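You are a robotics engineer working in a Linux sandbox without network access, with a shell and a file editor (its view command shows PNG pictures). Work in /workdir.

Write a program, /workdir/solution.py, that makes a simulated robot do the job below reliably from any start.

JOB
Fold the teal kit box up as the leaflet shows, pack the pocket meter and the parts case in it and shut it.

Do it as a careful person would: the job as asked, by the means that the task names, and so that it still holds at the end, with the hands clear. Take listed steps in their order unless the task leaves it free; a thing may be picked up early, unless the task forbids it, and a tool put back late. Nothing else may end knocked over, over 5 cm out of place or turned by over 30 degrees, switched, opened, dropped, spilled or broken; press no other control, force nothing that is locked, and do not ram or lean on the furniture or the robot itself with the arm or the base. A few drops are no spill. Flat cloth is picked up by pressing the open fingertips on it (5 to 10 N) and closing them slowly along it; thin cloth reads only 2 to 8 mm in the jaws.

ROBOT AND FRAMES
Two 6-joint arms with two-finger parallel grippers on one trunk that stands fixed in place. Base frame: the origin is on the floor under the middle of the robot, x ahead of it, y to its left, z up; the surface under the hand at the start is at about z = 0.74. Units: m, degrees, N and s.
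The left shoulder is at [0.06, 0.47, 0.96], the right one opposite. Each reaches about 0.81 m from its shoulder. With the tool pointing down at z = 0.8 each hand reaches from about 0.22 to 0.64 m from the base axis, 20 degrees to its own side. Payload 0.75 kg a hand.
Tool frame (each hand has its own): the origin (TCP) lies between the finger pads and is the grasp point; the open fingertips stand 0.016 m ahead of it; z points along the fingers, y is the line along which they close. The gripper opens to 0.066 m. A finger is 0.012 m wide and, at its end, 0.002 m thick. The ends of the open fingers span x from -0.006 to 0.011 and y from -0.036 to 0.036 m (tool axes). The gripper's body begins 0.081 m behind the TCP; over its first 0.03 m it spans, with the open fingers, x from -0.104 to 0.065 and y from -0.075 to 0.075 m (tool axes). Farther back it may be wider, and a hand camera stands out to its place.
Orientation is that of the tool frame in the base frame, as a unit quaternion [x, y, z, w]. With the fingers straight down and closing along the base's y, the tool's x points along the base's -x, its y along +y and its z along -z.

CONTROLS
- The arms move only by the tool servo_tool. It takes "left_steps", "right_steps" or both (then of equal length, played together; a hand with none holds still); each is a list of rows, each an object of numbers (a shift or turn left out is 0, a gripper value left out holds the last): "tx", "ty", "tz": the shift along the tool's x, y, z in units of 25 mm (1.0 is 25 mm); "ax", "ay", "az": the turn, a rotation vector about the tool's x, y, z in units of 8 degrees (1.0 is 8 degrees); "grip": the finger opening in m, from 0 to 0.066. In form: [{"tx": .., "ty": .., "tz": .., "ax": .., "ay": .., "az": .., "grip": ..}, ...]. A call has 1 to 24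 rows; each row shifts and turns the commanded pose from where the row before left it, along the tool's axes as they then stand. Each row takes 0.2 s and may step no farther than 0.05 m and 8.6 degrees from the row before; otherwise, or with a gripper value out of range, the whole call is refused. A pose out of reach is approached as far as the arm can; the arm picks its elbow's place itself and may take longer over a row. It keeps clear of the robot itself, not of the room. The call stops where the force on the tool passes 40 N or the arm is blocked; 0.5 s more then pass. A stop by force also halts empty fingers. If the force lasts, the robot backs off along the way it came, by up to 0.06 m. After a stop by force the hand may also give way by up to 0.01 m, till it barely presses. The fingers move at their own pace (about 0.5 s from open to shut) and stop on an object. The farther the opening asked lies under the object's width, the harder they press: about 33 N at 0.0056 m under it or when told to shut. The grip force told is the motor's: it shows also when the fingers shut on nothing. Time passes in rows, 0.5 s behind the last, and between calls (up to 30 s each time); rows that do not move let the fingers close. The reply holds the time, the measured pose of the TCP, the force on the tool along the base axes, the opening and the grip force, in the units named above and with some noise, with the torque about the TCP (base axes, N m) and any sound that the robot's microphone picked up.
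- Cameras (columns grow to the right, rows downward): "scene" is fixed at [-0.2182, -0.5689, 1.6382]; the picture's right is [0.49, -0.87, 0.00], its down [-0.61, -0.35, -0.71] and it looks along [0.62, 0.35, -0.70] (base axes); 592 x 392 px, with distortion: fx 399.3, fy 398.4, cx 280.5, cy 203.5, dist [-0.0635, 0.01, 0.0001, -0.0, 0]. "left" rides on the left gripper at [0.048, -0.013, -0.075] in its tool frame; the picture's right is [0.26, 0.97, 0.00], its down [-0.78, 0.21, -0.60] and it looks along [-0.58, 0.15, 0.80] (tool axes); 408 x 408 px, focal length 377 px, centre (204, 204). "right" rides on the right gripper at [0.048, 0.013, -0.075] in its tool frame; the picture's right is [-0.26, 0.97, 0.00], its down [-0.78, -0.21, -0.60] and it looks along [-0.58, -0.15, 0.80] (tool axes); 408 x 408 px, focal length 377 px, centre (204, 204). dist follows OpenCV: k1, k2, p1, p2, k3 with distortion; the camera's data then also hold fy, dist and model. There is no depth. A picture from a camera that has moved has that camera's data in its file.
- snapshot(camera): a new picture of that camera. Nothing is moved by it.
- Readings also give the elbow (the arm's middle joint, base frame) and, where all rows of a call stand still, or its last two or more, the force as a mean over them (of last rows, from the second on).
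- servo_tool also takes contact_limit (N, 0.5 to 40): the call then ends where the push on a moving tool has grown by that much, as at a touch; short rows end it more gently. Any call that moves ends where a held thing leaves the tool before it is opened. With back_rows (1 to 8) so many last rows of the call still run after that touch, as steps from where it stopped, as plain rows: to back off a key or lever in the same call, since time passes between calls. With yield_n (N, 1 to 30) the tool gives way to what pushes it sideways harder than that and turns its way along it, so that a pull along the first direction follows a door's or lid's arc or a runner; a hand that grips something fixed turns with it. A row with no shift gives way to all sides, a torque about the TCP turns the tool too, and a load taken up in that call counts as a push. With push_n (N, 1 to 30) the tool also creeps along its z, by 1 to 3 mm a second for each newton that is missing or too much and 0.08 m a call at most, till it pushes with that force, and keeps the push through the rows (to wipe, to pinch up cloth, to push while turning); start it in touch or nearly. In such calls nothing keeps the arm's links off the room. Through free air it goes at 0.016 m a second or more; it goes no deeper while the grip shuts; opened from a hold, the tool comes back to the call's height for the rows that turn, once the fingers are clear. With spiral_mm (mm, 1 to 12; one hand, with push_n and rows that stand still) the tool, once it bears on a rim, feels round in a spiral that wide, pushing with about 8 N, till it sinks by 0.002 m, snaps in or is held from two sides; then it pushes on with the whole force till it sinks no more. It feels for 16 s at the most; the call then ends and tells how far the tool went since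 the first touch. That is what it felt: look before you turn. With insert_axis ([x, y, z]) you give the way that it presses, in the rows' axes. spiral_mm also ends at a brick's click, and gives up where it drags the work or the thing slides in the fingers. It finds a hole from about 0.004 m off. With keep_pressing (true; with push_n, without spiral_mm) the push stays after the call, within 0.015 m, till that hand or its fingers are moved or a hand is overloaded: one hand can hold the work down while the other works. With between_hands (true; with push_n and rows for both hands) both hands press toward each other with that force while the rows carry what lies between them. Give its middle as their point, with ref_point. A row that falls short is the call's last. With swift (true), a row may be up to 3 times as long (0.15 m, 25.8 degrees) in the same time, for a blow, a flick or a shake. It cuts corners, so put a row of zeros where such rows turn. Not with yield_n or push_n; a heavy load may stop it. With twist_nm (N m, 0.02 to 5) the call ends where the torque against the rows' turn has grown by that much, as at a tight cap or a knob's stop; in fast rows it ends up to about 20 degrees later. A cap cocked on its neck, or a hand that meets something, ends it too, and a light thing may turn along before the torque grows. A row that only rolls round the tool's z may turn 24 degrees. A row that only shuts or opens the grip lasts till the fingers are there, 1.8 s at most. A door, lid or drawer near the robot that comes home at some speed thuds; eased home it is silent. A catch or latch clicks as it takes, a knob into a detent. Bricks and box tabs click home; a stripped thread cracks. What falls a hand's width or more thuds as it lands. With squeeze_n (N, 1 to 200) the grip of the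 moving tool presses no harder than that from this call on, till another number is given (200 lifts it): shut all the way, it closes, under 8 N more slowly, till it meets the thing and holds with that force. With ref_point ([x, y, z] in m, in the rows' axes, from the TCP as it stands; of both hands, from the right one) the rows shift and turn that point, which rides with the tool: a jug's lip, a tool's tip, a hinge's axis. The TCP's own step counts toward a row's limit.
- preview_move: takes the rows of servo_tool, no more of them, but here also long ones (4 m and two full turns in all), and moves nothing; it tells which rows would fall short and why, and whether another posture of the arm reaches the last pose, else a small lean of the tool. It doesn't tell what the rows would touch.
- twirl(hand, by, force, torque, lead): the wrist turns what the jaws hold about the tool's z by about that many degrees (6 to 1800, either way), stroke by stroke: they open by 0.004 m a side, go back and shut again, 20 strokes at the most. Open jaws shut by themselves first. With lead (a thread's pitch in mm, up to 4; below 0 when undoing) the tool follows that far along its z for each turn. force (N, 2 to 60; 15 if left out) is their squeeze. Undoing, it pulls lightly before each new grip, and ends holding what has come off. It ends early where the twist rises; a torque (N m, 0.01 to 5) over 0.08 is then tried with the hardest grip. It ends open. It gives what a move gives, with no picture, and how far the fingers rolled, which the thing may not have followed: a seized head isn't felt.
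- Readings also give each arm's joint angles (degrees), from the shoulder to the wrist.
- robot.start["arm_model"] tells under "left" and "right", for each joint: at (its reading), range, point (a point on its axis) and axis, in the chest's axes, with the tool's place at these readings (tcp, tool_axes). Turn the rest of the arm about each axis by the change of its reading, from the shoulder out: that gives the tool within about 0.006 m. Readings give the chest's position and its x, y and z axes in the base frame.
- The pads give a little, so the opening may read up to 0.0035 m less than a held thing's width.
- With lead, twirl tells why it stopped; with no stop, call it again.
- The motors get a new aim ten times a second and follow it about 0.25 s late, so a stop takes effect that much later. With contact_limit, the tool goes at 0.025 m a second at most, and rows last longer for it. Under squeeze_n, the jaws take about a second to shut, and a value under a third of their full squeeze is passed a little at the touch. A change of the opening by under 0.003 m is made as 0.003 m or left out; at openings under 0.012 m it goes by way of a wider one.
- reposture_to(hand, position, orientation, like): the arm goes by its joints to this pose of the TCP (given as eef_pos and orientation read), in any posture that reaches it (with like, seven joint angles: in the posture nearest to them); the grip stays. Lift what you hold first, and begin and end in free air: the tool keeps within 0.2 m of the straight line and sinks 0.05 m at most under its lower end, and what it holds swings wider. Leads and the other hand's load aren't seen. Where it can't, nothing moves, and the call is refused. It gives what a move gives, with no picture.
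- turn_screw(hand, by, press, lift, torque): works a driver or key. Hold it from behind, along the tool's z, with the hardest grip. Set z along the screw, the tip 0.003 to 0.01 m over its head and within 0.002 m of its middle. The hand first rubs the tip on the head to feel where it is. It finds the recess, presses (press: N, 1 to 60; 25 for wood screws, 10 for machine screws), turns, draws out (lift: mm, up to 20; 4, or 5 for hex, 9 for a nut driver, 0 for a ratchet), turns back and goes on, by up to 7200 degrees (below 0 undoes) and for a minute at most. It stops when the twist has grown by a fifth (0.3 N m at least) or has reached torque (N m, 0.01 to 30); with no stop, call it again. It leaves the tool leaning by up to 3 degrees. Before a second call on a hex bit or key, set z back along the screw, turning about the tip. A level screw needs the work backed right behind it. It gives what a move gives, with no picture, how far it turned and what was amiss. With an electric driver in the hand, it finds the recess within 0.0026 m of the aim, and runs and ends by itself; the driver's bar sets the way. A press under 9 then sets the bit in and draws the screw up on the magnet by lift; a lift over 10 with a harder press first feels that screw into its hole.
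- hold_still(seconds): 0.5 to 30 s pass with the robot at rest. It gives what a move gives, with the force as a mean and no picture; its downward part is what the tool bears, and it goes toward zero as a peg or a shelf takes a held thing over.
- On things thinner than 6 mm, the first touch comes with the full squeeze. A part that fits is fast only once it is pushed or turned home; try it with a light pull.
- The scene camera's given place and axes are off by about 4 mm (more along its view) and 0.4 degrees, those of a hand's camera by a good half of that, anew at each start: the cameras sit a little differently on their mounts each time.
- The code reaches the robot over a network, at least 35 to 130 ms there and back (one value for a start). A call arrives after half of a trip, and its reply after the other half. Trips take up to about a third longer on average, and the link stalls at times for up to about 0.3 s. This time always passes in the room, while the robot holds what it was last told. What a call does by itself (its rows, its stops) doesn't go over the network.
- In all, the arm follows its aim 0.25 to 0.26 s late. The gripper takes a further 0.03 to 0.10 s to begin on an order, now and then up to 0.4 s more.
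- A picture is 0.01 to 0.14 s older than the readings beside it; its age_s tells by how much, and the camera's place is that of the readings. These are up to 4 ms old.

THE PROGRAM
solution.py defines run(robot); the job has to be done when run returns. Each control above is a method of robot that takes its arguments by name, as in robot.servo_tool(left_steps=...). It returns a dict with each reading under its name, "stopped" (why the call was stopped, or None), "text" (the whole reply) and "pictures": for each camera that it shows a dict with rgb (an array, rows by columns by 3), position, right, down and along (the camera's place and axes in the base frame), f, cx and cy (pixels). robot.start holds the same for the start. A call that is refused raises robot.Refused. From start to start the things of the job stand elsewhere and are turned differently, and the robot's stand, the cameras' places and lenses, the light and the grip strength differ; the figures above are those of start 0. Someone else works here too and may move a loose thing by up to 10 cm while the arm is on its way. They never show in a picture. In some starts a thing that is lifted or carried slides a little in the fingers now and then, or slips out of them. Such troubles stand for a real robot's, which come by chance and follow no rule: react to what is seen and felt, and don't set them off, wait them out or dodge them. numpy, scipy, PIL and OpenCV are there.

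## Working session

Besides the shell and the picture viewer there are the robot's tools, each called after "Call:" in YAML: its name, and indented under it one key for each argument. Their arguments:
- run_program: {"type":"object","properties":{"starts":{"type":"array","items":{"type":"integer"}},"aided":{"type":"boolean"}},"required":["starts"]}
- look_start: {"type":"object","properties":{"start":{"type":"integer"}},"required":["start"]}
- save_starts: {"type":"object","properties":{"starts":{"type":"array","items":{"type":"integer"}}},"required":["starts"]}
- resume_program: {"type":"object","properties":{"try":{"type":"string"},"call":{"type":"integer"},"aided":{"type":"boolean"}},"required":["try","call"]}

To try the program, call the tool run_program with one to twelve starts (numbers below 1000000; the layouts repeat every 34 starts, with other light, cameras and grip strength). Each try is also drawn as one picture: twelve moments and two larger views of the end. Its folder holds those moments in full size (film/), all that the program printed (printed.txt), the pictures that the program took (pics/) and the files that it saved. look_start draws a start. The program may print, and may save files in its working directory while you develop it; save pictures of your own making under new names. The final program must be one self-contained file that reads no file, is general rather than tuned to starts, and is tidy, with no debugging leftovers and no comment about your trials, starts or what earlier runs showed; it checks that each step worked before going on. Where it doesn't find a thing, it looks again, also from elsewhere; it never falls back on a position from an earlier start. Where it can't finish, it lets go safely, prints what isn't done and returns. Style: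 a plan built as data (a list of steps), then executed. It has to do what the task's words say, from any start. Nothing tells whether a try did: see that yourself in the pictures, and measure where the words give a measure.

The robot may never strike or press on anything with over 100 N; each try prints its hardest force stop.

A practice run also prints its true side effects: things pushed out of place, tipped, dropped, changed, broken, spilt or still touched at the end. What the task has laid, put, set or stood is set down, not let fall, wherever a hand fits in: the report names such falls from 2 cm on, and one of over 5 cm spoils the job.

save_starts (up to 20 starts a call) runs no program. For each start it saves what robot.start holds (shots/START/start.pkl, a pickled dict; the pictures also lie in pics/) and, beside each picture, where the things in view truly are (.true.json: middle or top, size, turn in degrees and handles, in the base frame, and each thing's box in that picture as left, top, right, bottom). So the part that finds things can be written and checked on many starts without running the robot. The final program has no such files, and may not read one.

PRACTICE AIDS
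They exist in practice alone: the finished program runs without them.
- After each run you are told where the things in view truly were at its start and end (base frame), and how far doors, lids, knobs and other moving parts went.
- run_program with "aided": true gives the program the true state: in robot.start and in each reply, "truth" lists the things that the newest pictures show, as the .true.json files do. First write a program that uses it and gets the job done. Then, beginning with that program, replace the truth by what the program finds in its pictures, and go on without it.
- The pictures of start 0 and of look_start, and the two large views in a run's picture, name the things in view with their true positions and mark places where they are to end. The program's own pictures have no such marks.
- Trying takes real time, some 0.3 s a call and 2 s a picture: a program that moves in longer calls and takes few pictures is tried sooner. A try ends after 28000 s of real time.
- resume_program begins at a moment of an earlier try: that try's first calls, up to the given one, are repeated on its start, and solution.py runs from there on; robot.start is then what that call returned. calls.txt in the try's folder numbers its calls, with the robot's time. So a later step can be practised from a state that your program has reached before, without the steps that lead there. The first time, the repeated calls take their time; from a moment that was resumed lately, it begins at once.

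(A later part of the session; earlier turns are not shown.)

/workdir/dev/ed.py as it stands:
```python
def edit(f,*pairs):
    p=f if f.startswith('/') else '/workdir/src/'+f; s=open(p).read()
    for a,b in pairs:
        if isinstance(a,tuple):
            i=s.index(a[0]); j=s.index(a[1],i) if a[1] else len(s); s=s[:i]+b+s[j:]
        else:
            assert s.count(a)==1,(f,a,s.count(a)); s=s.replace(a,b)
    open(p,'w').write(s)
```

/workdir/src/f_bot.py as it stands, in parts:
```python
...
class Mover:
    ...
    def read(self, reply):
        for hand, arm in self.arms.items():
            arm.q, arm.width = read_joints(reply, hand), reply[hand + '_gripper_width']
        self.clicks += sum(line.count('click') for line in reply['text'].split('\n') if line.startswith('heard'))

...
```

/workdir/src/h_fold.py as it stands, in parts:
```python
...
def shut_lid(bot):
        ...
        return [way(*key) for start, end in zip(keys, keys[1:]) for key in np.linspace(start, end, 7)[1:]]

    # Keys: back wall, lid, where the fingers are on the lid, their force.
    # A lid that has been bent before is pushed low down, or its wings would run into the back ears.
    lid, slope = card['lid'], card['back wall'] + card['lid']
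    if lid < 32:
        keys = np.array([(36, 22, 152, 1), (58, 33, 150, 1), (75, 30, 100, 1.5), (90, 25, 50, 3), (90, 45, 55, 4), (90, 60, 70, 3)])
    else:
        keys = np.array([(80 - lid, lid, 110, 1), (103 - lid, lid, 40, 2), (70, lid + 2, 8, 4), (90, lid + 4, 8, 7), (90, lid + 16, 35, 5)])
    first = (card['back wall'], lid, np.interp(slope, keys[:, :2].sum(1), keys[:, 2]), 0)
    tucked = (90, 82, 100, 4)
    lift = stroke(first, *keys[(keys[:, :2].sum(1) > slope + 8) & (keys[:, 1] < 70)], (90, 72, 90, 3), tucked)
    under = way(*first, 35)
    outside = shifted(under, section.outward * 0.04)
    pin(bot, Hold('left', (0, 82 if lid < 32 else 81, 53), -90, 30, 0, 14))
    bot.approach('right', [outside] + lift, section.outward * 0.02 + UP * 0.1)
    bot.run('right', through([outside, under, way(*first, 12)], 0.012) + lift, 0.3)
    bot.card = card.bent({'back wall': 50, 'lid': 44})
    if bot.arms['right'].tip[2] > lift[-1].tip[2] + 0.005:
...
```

View /workdir/view/a.png

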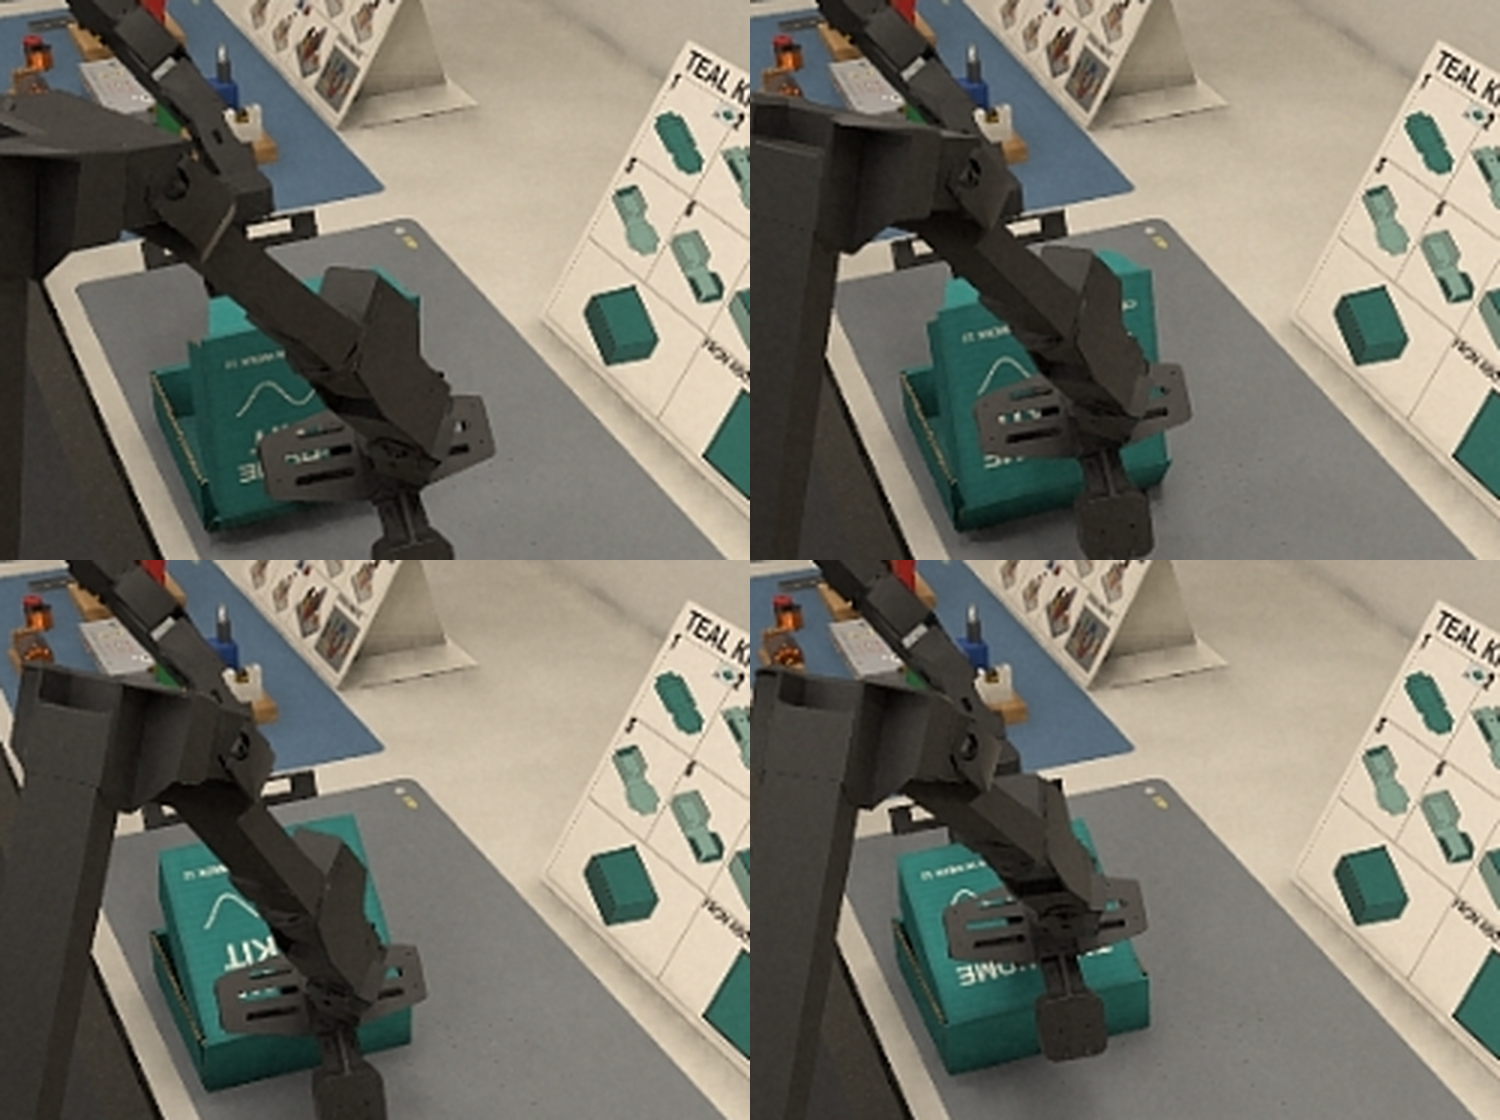

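```bash
cd /workdir; for k in 5 14 13; do echo == $k; awk '/^28 /{f=1} f' runs/060_start$k/verb.txt | grep -v "home/fly\|view/fly" | sed -e 's/[fn]s=[0-9/?]* *//g' -e 's/[fn][fb]e=\(8[89]\|9[012]\)[0-9/?]* *//g' | cut -c1-200 | head -22; done; cat src/c_arm.py
```

```text
== 5
28 #372 1016s shut the lid
   look #374 0.87 pose [376 22] -0.0 err [-2.1 2.7] 1.0 fw=88 wt=91/88 iw=90 bw=13 fl=80/82 fwg=89/87 nwg=86 
   act #374
   look #377 0.98 pose [376 19] -0.0 err [-2.2 0.1] 1.0 fw=89 wt=91/88 iw=90 bw=13? fl=80/82 fwg=89/87 nwg=86 
#378 1033s press_on/fly l tip [-0.4 77.6 125.2] err [-0.4 -0.1 -0.3] F [-8 9 2] w0.0 q [-40 20 103 -37 39 69] | [ 0.378  0.019 -1.   ] fw=89 wt=88 iw=91 lid=-2 fl=82 nwg=87 
#379 1035s press_on/move l tip [0.0 76.3 63.8] err [0.0 -1.4 0.3] F [2 -3 5] w0.0 q [-40 28 106 -45 32 80] | [ 0.378  0.019 -1.   ] fw=89 wt=88 iw=91 bw=13 fl=82 nwg=87 
#380 1037s pin/press_on l tip [0.4 78.3 54.9] err [0.4 0.7 1.4] F [-0 -2 18] w0.0 q [-40 29 106 -46 31 81] | [ 0.378  0.018 -1.   ] fw=89 wt=88 iw=91 bw=13 fl=82 nwg=87 
#381 1041s approach/fly r tip [-1.9 -350.1 107.2] err [-1.9 1.3 -0.0] F [4 1 5] w0.0 q [-4 13 131 60 56 45] | [ 0.378  0.019 -1.   ] fw=89 wt=88 iw=91 lid=-2 fl=82 nwg=87 
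#382 1044s approach/move r tip [-1.5 -332.4 7.5] err [-1.5 -0.9 0.2] F [-8 -3 8] w0.0 q [-0 32 130 77 47 24] | [ 0.378  0.019 -1.   ] fw=89 wt=88 iw=91 lid=-2 fl=82 fwg=87 nwg=87 
#385 1056s act/shut_lid r tip [1.8 10.6 69.5] err [1.8 -1.2 -0.1] F [-10 -18 12] w0.0 q [48 39 93 69 27 84] | [0.379 0.021 0.   ] fw=89 wt=88 iw=91 bw=91 lid=80 fl=110 fwg=88 nwg=88 
#385 1056s act/shut_lid l tip [1.7 81.8 54.5] err [1.7 4.1 1.0] F [1 -0 13] w0.0 q [-40 28 106 -45 30 81] | [0.379 0.021 0.   ] fw=89 wt=88 iw=91 bw=91 lid=80 fl=110 fwg=88 nwg=88 
#386 1058s act/shut_lid l tip [3.2 120.4 99.5] err [3.2 0.4 -0.5] F [11 -9 -6] w0.0 q [-35 20 111 -42 36 80] | [0.379 0.021 0.   ] fw=89 wt=88 iw=91 bw=90 lid=82 fl=96 fwg=88 nwg=88 
#387 1060s act/shut_lid r tip [-0.8 23.8 51.6] err [-0.8 -1.7 -4.6] F [-8 -12 10] w0.0 q [49 42 90 69 26 85] | [0.379 0.022 0.   ] fw=89 wt=88 iw=91 bw=90 lid=92 fl=88 fwg=88 nwg=88 
#389 1072s shut_lid/rise r tip [-0.3 26.5 158.9] err [-0.3 1.0 2.6] F [-1 0 -9] w0.0 q [49 31 87 49 33 108] | [0.379 0.022 0.   ] fw=89 wt=88 iw=91 bw=90 lid=92 fl=88 fwg=88 nwg=88 
   look #392 0.98 pose [377 26] 0.7 err [-1.7 4.2] 0.7 fw=90 wt=91/88 iw=90 bw=90 lid=90/92 fl=90/88 fwg=90? nwg=90/88 
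   !! The box is folded, packed and shut.
end #393 1084s real 1457s cpu 91s
== 14
28 #391 1089s shut the lid
   look #393 0.86 pose [372 13] 0.3 err [3.5 -6.7] -0.7 fw=89 wt=92 iw=90 bw=11? lid=3/-1 fl=79/82 fwg=89? nwg=86/88 
   act #393
   look #396 0.98 pose [370 13] 0.1 err [2.2 -6.9] -0.9 fw=89 wt=92 iw=90 bw=11? lid=3/-1 fl=79/82 fwg=89/86 nwg=86/88 nbe=93/91
#397 1105s press_on/fly l tip [1.0 77.0 125.0] err [1.0 -0.7 -0.5] F [-9 9 3] w0.0 q [-42 22 102 -32 44 75] | [0.368 0.02  1.   ] fw=89 wt=90 iw=89 bw=13 fl=82 nwg=88 
#398 1108s press_on/move l tip [-0.4 77.0 63.8] err [-0.4 -0.7 0.3] F [3 -1 5] w0.0 q [-42 28 105 -40 36 85] | [0.368 0.02  1.   ] fw=89 wt=90 iw=89 bw=13 fl=82 nwg=88 
#399 1109s pin/press_on l tip [-0.3 77.4 55.5] err [-0.3 -0.3 2.0] F [-1 -1 18] w0.0 q [-42 29 105 -41 35 87] | [0.368 0.02  1.   ] fw=89 wt=90 iw=89 bw=13 fl=82 nwg=88 
#400 1114s approach/fly r tip [-0.9 -352.7 108.5] err [-0.9 -0.9 0.1] F [2 -0 4] w0.0 q [-3 12 131 57 55 49] | [0.368 0.021 1.   ] fw=89 wt=90 iw=89 fl=82 fwg=86 nwg=88 
#401 1117s approach/move r tip [-1.6 -331.5 8.1] err [-1.6 0.4 -0.3] F [-9 -1 7] w0.0 q [1 31 131 76 45 25] | [0.368 0.021 1.   ] fw=89 wt=90 iw=89 fl=82 fwg=86 nwg=88 
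#404 1130s act/shut_lid r tip [2.1 9.0 70.8] err [2.1 -2.8 1.3] F [-10 -18 12] w0.0 q [50 37 94 69 26 85] | [0.37  0.023 2.   ] fw=90 wt=91 iw=88 bw=91 lid=78 fl=112 fwg=88 nwg=88 nbe=93
#404 1130s act/shut_lid l tip [0.4 79.8 55.1] err [0.3 2.1 1.6] F [4 -2 13] w0.0 q [-42 29 105 -40 35 87] | [0.37  0.023 2.   ] fw=90 wt=91 iw=88 bw=91 lid=78 fl=112 fwg=88 nwg=88 nbe=93
#405 1131s act/shut_lid l tip [1.0 117.8 101.9] err [1.0 -2.2 1.9] F [11 -9 -6] w0.0 q [-37 20 110 -38 40 87] | [0.37  0.023 2.   ] fw=89 wt=91 iw=88 bw=90 lid=79 fl=96 fwg=88 nwg=88 
#406 1133s act/shut_lid r tip [-2.1 22.8 50.3] err [-2.1 -2.7 -5.9] F [-7 -10 8] w0.0 q [52 41 91 69 25 86] | [0.369 0.023 2.   ] fw=89 wt=91 iw=88 bw=90 lid=92 fl=88 fwg=88 nwg=88 
#408 1145s shut_lid/rise r tip [2.3 26.5 158.1] err [2.3 1.0 1.9] F [-1 0 -8] w0.0 q [51 30 88 48 31 110] | [0.369 0.023 2.   ] fw=89 wt=91 iw=88 bw=90 lid=92 fl=88 fwg=88 nwg=88 
   look #411 0.97 pose [373 19] 0.9 err [3.8 -3.7] -1.1 fw=91/89 wt=92 iw=90/88 bw=91 lid=92? fl=90/88 fwg=90? nwg=90/88 nbe=93
   !! The box is folded, packed and shut.
end #412 1158s real 1569s cpu 94s
== 13
28 #364 1014s shut the lid
   look #366 0.89 pose [368 19] -1.6 err [2.2 -3.1] 0.4 fw=88 wt=91/88 iw=90 bw=8 lid=8/6 fl=79/81 fwg=88/86 nwg=86 
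   act #366
   look #369 0.99 pose [366 17] -1.6 err [0.5 -5.4] 0.4 fw=89 wt=91/88 iw=90 bw=8? lid=8/6 fl=79/81 fwg=88/86 nwg=86 
#370 1029s press_on/fly l tip [2.9 76.1 125.7] err [2.9 -1.6 0.2] F [-9 8 2] w0.0 q [-42 21 103 -32 41 75] | [ 0.366  0.022 -2.   ] fw=89 wt=88 iw=91 lid=6 fl=81 nwg=88 
#371 1031s press_on/move l tip [-1.4 79.7 60.7] err [-1.4 2.0 -2.8] F [4 -2 6] w0.0 q [-42 28 106 -40 34 84] | [ 0.366  0.022 -2.   ] fw=89 wt=88 iw=91 bw=9 fl=81 nwg=88 
#372 1033s pin/press_on l tip [-1.4 77.4 54.7] err [-1.4 -0.3 1.2] F [-3 3 24] w0.0 q [-42 29 106 -42 33 87] | [ 0.366  0.022 -2.   ] fw=90 wt=88 iw=91 bw=9 fl=81 nwg=88 
#373 1038s approach/fly r tip [1.3 -353.4 110.1] err [1.3 -1.1 -0.3] F [3 0 6] w0.0 q [-5 9 136 65 53 46] | [ 0.366  0.022 -2.   ] fw=90 wt=88 iw=91 lid=5 fl=81 nwg=88 
#374 1040s approach/move r tip [-0.8 -330.7 12.7] err [-0.8 1.6 2.3] F [-9 -2 7] w0.0 q [-1 29 135 84 46 22] | [ 0.366  0.022 -2.   ] fw=90 wt=88 iw=91 lid=5 fl=81 fwg=85 nwg=88 
#377 1053s act/shut_lid r tip [4.6 9.9 71.9] err [4.6 -2.0 2.3] F [-10 -19 12] w0.0 q [49 37 96 75 24 84] | [ 0.369  0.025 -1.   ] fw=90 wt=89 iw=90 bw=91 lid=79 fl=112 fwg=88 nwg=88 
#377 1053s act/shut_lid l tip [0.0 80.9 54.6] err [0.0 3.2 1.1] F [3 -1 16] w0.0 q [-41 29 106 -41 33 86] | [ 0.369  0.025 -1.   ] fw=90 wt=89 iw=90 bw=91 lid=79 fl=112 fwg=88 nwg=88 
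   !! shut the lid: the flap has not gone in behind the front
#378 1055s perform/withdraw r tip [4.5 -8.5 113.1] err [2.0 2.8 0.0] F [1 2 -8] w15.0 q [47 30 99 69 26 91] | [ 0.369  0.025 -1.   ] fw=90 wt=89 iw=90 bw=82 lid=61 fl=82 fwg=87 nwg=88 
#379 1058s perform/withdraw l tip [-0.8 95.0 110.0] err [-0.6 -0.6 -0.0] F [-3 1 -9] w15.0 q [-40 21 107 -35 40 79] | [0.367 0.025 0.   ] fw=89 wt=90 iw=89 bw=82 lid=61 fl=81 fwg=87 nwg=88 
   look #382 0.90 pose [366 26] -1.4 err [2.2 -0.3] -0.4 fw=90 wt=91 iw=90 bw=47 lid=42 fl=80 fwg=88/86 nwg=87 
   act #382
   look #385 0.98 pose [364 21] -1.2 err [-0.1 -5.1] -0.2 fw=90 wt=91 iw=90 bw=47? lid=42 fl=80 fwg=88/86 nwg=87 
#386 1079s press_on/fly l tip [0.9 77.1 125.7] err [0.9 0.4 0.2] F [-11 10 2] w0.0 q [-42 20 104 -32 41 74] | [ 0.364  0.026 -1.   ] fw=89 wt=90 iw=89 lid=41 fl=81 fwg=86 nwg=88 
#387 1081s press_on/move l tip [0.5 78.4 62.6] err [0.5 1.8 -0.9] F [3 -2 5] w0.0 q [-42 27 107 -40 33 85] | [ 0.364  0.026 -1.   ] fw=89 wt=90 iw=89 bw=48 fwg=86 nwg=88 
#388 1083s pin/press_on l tip [-1.3 76.2 54.7] err [-1.3 -0.5 1.2] F [-2 2 22] w0.0 q [-42 28 107 -43 33 88] | [ 0.364  0.026 -1.   ] fw=90 wt=90 iw=89 bw=48 lid=41 nwg=88 
#390 1090s approach/fly r tip [1.3 -221.6 218.5] err [1.3 -0.8 -1.5] F [-11 -5 -1] w0.0 q [21 -3 123 58 49 87] | [ 0.364  0.026 -1.   ] fw=90 wt=90 iw=89 lid=41 fl=81 nwg=88 
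#391 1092s approach/move r tip [1.0 -199.7 121.7] err [1.0 1.1 1.7] F [3 -1 6] w0.0 q [25 12 128 77 39 62] | [ 0.364  0.026 -1.   ] fw=90 wt=90 iw=89 bw=48 lid=41 fl=81 fwg=86 nwg=88 
# ---------------------------------------------------------------- the arms

TIP = np.array([0.003, 0.0, 0.016])         # middle of the fingers' ends in the tool frame
UPPER_ARM, FOREARM, WRIST, ELBOW_SET = 0.30594, 0.3, 0.2, 11.31
Chain = namedtuple('Chain', 'tcp axes joint_axes joint_points')


def shoulder(hand):
    return np.array([0.06, 0.47 * SIDE[hand], 0.96])


def forward(hand, q):
    """Tool pose and joint axes at the six joint angles."""
    waist = rot_z(q[0])
    elbow = shoulder(hand) + waist @ rot_y(q[1]) @ np.array([0.06, 0, 0.3])
    forearm = waist @ rot_y(q[1] + q[2] - 90)
    wrist = elbow + forearm[:, 0] * FOREARM
    pitched = forearm @ rot_x(q[3]) @ rot_y(q[4])
    rolled = pitched @ rot_x(q[5])
    return Chain(wrist + WRIST * pitched[:, 0], rolled[:, ::-1] * (-1, 1, 1),
                 np.array([UP, waist[:, 1], waist[:, 1], forearm[:, 0], pitched[:, 1], pitched[:, 0]]),
                 np.array([shoulder(hand), shoulder(hand), elbow, wrist, wrist, wrist]))


def inverse(hand, tcp, axes):
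    """Joint angles for a tool pose, or None out of reach."""
    wrist = tcp - WRIST * axes[:, 2] - shoulder(hand)
    cosine = (wrist @ wrist - UPPER_ARM ** 2 - FOREARM ** 2) / (2 * UPPER_ARM * FOREARM)
    if abs(cosine) > 1:
        return None
    bend = np.arccos(cosine)
    lean = np.arctan2(np.hypot(*wrist[:2]), wrist[2]) - np.arctan2(FOREARM * np.sin(bend), UPPER_ARM + FOREARM * cosine)
    waist, lean, bend = np.degrees([np.arctan2(wrist[1], wrist[0]), lean, bend])
    forearm = rot_z(waist) @ rot_y(lean + bend - 90)
    z = forearm.T @ axes[:, 2]
    twist, pitch = np.degrees([np.arctan2(z[1], -z[2]), np.arccos(np.clip(z[0], -1, 1))])
    y = (forearm @ rot_x(twist) @ rot_y(pitch)).T @ axes[:, 1]
    return np.array([waist, lean - ELBOW_SET, bend + ELBOW_SET, twist, pitch, np.degrees(np.arctan2(y[2], y[1]))])


def gravity(hand, q):
    """Torque of the arm's own weight about each joint, in kg m."""
    tcp, axes, joint_axes, points = forward(hand, q)
    masses = [(0.54, points[2], 2), (1.0, (points[2] + points[3]) / 2, 3),
              (1.0, 0.6 * points[3] + 0.4 * tcp - 0.006 * axes[:, 0], 6)]
    torque = np.zeros(6)
    for mass, centre, joints in masses:
        torque[:joints] += mass * (np.cross(centre - points[:joints], -UP) * joint_axes[:joints]).sum(1)
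    return torque


def hull(hand, q, width):
    """Spheres (x, y, z, radius) that cover the fingers, the gripper with its cameras and the forearm."""
    tcp, axes, _, points = forward(hand, q)
    balls = []
    for s in (-1, 1):
        balls += [(0.003, s * (width / 2 + 0.001), 0.012, 0.004), (0.003, s * (width / 2 + 0.002), 0.002, 0.007)]
        for z, half, thick in ((-0.012, 0.006, 0.005), (-0.028, 0.009, 0.007), (-0.045, 0.012, 0.009), (-0.06, 0.016, 0.011)):
            balls += [(0.004 + k * half, s * (width / 2 + thick), z, thick + 0.002) for k in (-1, 1)]
    balls += [(x, y, -0.097, 0.02) for x in (-0.016, 0.016) for y in (-0.057, -0.028, 0, 0.028, 0.057)]
    balls += [(0.048, -0.013 * SIDE[hand], -0.08, 0.018), (-0.05, 0, -0.118, 0.02)]
    balls += [(-0.083, y, -0.108, 0.028) for y in (-0.008, 0.008)] + [(0, 0, z, 0.033) for z in (-0.13, -0.165, -0.2)]
    balls = np.array(balls)
    balls[:, :3] = tcp + balls[:, :3] @ axes.T
    return np.r_[balls, [[*(points[3] + (points[2] - points[3]) * t), 0.035] for t in (0.15, 0.3, 0.5, 0.7, 1)]]


def gap(balls, others):
    return (np.linalg.norm(balls[:, None, :3] - others[None, :, :3], axis=2) - balls[:, None, 3] - others[None, :, 3]).min()


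def gap_to_stand(balls):
    """Distance from the plate that the arms stand on."""
    return (np.hypot(np.maximum(balls[:, 0] - 0.18, 0), np.maximum(balls[:, 2] - 0.835, 0)) - balls[:, 3]).min()


def read_joints(reply, hand):
    axes = Rotation.from_quat(reply[hand + '_orientation']).as_matrix()
    return inverse(hand, np.array(reply[hand + '_eef_pos']), axes)
```

```bash
cd /workdir; python3 - <<'P'
exec(open('/workdir/dev/ed.py').read())
edit('h_fold.py', ("""        keys = np.array([(80 - lid, lid, 110, 1), (103 - lid, lid, 40, 2), (70, lid + 2, 8, 4), (90, lid + 4, 8, 7), (90, lid + 16, 35, 5)])
""","""        keys = np.array([(80 - lid, lid, 110, 1), (103 - lid, lid, 40, 2), (70, lid + 2, 8, 4), (90, lid + 4, 8, 7),
                         (90, lid + 6, 35, 4), (90, lid + 11, 75, 3)])
"""))
P
./mk
```

```text
1874 solution.py
```

Call:
resume_program:
  try: "060_start13"
  call: 382
  aided: true

```text
start 13: the program ran to its end; ended at 1128 s after 37 calls; force stops 0; side effects: none; picture: runs/065_start13/film.png
truly, at the start (base frame, m): teal kit box middle [0.476, 0.069, 0.741], turned 176.0 degrees; pocket meter middle [0.58, 0.393, 0.748], turned -68.0 degrees; teal kit box inside top [0.476, 0.067, 0.743], turned 176.0 degrees; parts case middle [0.472, -0.355, 0.748], turned -158.0 degrees; teal kit box right front ear middle [0.374, 0.189, 0.741], turned to -0.0 degrees (shut 90.0, open 0.0); teal kit box right lid wing middle [0.358, -0.143, 0.741], turned to 0.0 degrees (shut 90.0, open 0.0); teal kit box right side middle [0.365, 0.077, 0.741], turned to 0.0 degrees (shut 90.0, open 0.0); teal kit box right back ear middle [0.357, -0.033, 0.741], turned to 0.0 degrees (shut 90.0, open 0.0); teal kit box front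 wall middle [0.485, 0.18, 0.741], turned to -0.0 degrees (shut 90.0, open 0.0); teal kit box wall top middle [0.487, 0.207, 0.741], turned to -0.0 degrees (shut 90.0, open 0.0); teal kit box inner wall middle [0.489, 0.235, 0.741], turned to 0.0 degrees (shut 90.0, open 0.0); teal kit box lid middle [0.459, -0.148, 0.741], turned to 0.0 degrees (shut 90.0, open 0.0); teal kit box back wall middle [0.467, -0.042, 0.741], turned to -0.0 degrees (shut 90.0, open 0.0); teal kit box lid flap middle [0.451, -0.249, 0.741], turned to 0.0 degrees (shut 90.0, open 0.0); teal kit box left front ear middle [0.595, 0.172, 0.741], turned to -0.0 degrees (shut 90.0, open 0.0); teal kit box left lid wing middle [0.56, -0.159, 0.741], turned to 0.0 degrees (shut 90.0, open 0.0)
truly, at the end (base frame, m): teal kit box middle [0.364, 0.028, 0.741], turned 179.0 degrees; pocket meter middle [0.367, 0.056, 0.751], turned -91.0 degrees; teal kit box inside top [0.364, 0.027, 0.743], turned 179.0 degrees; parts case middle [0.364, -0.012, 0.751], turned -91.0 degrees; teal kit box wall top middle [0.365, 0.112, 0.79], turned to 90.9 degrees (shut 90.0, open 0.0); teal kit box front wall middle [0.365, 0.115, 0.766], turned to 89.4 degrees (shut 90.0, open 0.0); teal kit box inner wall middle [0.365, 0.108, 0.766], turned to 88.3 degrees (shut 90.0, open 0.0); teal kit box lid flap middle [0.365, 0.105, 0.764], turned to 88.4 degrees (shut 90.0, open 0.0); teal kit box lid middle [0.364, 0.024, 0.787], turned to 91.9 degrees (shut 90.0, open 0.0); teal kit box right lid wing middle [0.281, 0.028, 0.768], turned to 87.9 degrees (shut 90.0, open 0.0); teal kit box left lid wing middle [0.447, 0.025, 0.768], turned to 87.8 degrees (shut 90.0, open 0.0); teal kit box right side middle [0.277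, 0.03, 0.766], turned to 89.5 degrees (shut 90.0, open 0.0); teal kit box left side middle [0.451, 0.027, 0.766], turned to 89.5 degrees (shut 90.0, open 0.0); teal kit box back wall middle [0.362, -0.058, 0.766], turned to 90.4 degrees (shut 90.0, open 0.0); teal kit box right back ear middle [0.303, -0.054, 0.766], turned to 90.4 degrees (shut 90.0, open 0.0); teal kit box left back ear middle [0.422, -0.056, 0.766], turned to 89.9 degrees (shut 90.0, open 0.0)
truly, parts that move: teal kit box right front ear turns from 90 (shut) to 0 (open) degrees: -0 at the start, -0 to -0 on the way, -0 at the end; teal kit box right lid wing turns from 90 (shut) to 0 (open) degrees: 0 at the start, 0 to 87.9 on the way, 87.9 at the end; teal kit box right side turns from 90 (shut) to 0 (open) degrees: 0 at the start, 0 to 89.5 on the way, 89.5 at the end; teal kit box right back ear turns from 90 (shut) to 0 (open) degrees: 0 at the start, 0 to 90.6 on the way, 90.4 at the end; teal kit box front wall turns from 90 (shut) to 0 (open) degrees: -0 at the start, -0 to 90.5 on the way, 89.4 at the end; teal kit box wall top turns from 90 (shut) to 0 (open) degrees: -0 at the start, -0 to 90.9 on the way, 90.9 at the end; teal kit box inner wall turns from 90 (shut) to 0 (open) degrees: 0 at the start, 0 to 89.3 on the way, 88.3 at the end; teal kit box lid turns from 90 (shut) to 0 (open) degrees: 0 at the start, 0 to 91.9 on the way, 91.9 at the end
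```

```bash
cd /workdir; ./v | grep " r tip\|end\|!!" | tail -22
```

```text
#392 1091s approach/fly r tip [2.1 -221.3 219.1] err [2.1 -0.3 -0.4] F [-12 -6 -0] w0.0  | [ 0.364  0.026 -1.   ] fw=89 wt=91 iw=88 bw=48 lid=41 fl=81 nwg=88 
#393 1093s move/_split r tip [-2.0 -199.6 119.0] err [-2.0 1.5 -0.4] F [4 -0 5] w0.0  | [ 0.364  0.026 -1.   ] fw=89 wt=91 iw=88 bw=48 lid=41 fl=81 nwg=88 
#395 1094s shut_lid/_split r tip [0.3 -180.3 120.8] err [0.3 0.7 1.3] F [-11 -7 4] w0.0  | [ 0.364  0.026 -1.   ] fw=89 wt=91 iw=88 bw=48 lid=41 fl=81 nwg=88 
#396 1095s shut_lid/_split r tip [1.5 -147.9 120.0] err [1.5 1.6 0.3] F [-10 -9 4] w0.0  | [ 0.364  0.026 -1.   ] fw=89 wt=91 iw=88 bw=48 lid=41 fl=81 nwg=88 
#397 1097s shut_lid/_split r tip [0.7 -116.8 109.0] err [0.7 1.8 0.2] F [-9 -10 4] w0.0  | [ 0.364  0.026 -1.   ] fw=89 wt=91 iw=88 bw=50 lid=43 fl=81 nwg=88 
#398 1098s shut_lid/_split r tip [-0.4 -106.4 91.4] err [-0.4 2.2 0.9] F [-9 -10 4] w0.0  | [ 0.364  0.026 -1.   ] fw=89 wt=91 iw=88 bw=57 lid=43 fl=81 nwg=88 
#400 1099s shut_lid/_split r tip [-0.3 -100.5 76.0] err [-0.3 3.5 1.1] F [-9 -9 6] w0.0  | [ 0.364  0.026 -1.   ] fw=89 wt=91 iw=88 bw=63 lid=45 fl=81 nwg=88 
#401 1100s shut_lid/_split r tip [-2.4 -100.4 61.2] err [-2.4 2.6 0.2] F [-4 -6 6] w0.0  | [ 0.364  0.026 -1.   ] fw=89 wt=91 iw=88 bw=68 lid=45 fl=81 nwg=88 
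#402 1101s shut_lid/_split r tip [-2.5 -91.3 58.9] err [-2.5 5.0 1.1] F [-9 -11 6] w0.0  | [ 0.364  0.026 -1.   ] fw=89 wt=91 iw=88 bw=77 lid=48 fl=81 nwg=88 
#403 1102s shut_lid/_split r tip [-1.6 -80.6 60.7] err [-1.6 4.9 2.7] F [-8 -12 9] w0.0  | [ 0.364  0.026 -1.   ] fw=89 wt=91 iw=88 bw=84 lid=53 fl=81 nwg=88 
#405 1104s shut_lid/_split r tip [-2.1 -72.4 63.3] err [-2.1 3.1 -0.5] F [-1 -3 -8] w0.0  | [ 0.364  0.026 -1.   ] fw=89 wt=91 iw=88 bw=90 lid=50 fl=81 nwg=88 
#406 1105s shut_lid/_split r tip [-0.9 -62.6 73.2] err [-0.9 2.6 0.5] F [-1 -4 -7] w0.0  | [ 0.364  0.026 -1.   ] fw=89 wt=91 iw=88 bw=88 lid=51 fl=81 nwg=88 
#407 1106s shut_lid/_split r tip [0.3 -49.9 83.2] err [0.3 1.0 -0.2] F [-4 -7 -1] w0.0  | [ 0.364  0.026 -1.   ] fw=89 wt=91 iw=88 bw=88 lid=52 fl=81 nwg=88 
#408 1107s shut_lid/_split r tip [-0.1 -34.0 91.4] err [-0.1 -0.4 -2.7] F [-8 -11 4] w0.0  | [ 0.364  0.026 -1.   ] fw=89 wt=91 iw=88 bw=89 lid=55 fl=81 nwg=88 
#410 1108s shut_lid/_split r tip [0.2 -18.7 93.3] err [0.2 0.3 -0.5] F [-9 -15 8] w0.0  | [ 0.364  0.027 -1.   ] fw=89 wt=91 iw=88 bw=90 lid=58 fl=83 nwg=88 
#411 1109s shut_lid/_split r tip [2.4 -8.2 84.1] err [2.4 -1.9 -1.8] F [-11 -18 9] w0.0  | [ 0.364  0.027 -1.   ] fw=89 wt=91 iw=88 bw=91 lid=68 fl=101 nwg=88 
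#412 1110s shut_lid/_split r tip [1.5 0.9 74.7] err [1.5 -1.8 -4.0] F [-8 -13 5] w0.0  | [ 0.364  0.027 -1.   ] fw=89 wt=91 iw=88 bw=90 lid=77 fl=107 nwg=88 
#413 1112s shut_lid/_split r tip [1.9 8.1 71.2] err [1.9 -1.5 -0.9] F [-8 -15 10] w0.0  | [ 0.364  0.027 -1.   ] fw=89 wt=91 iw=88 bw=90 lid=80 fl=110 nwg=88 
#415 1112s shut_lid/_split r tip [3.2 10.8 71.3] err [3.2 -1.1 1.7] F [-11 -18 13] w0.0  | [ 0.364  0.027 -1.   ] fw=89 wt=91 iw=88 bw=90 lid=80 fl=111 nwg=88 
#417 1116s shut_lid/_split r tip [1.1 24.2 52.8] err [1.1 -1.3 -3.4] F [-7 -12 9] w0.0  | [ 0.364  0.028 -1.   ] fw=89 wt=91 iw=88 bw=90 lid=92 fl=88 nwg=88 
#419 1128s rise/_split r tip [1.8 26.8 160.5] err [1.8 1.3 4.2] F [-2 -1 -8] w0.0  | [ 0.364  0.028 -1.   ] fw=89 wt=91 iw=88 bw=90 lid=92 fl=88 nwg=88 
end #419 1128s real 89s cpu 3s
```

```bash
cd /workdir; rm dev/opt.txt; ./mk; cp -r src /tmp/src_066
```

```text
1874 solution.py
```

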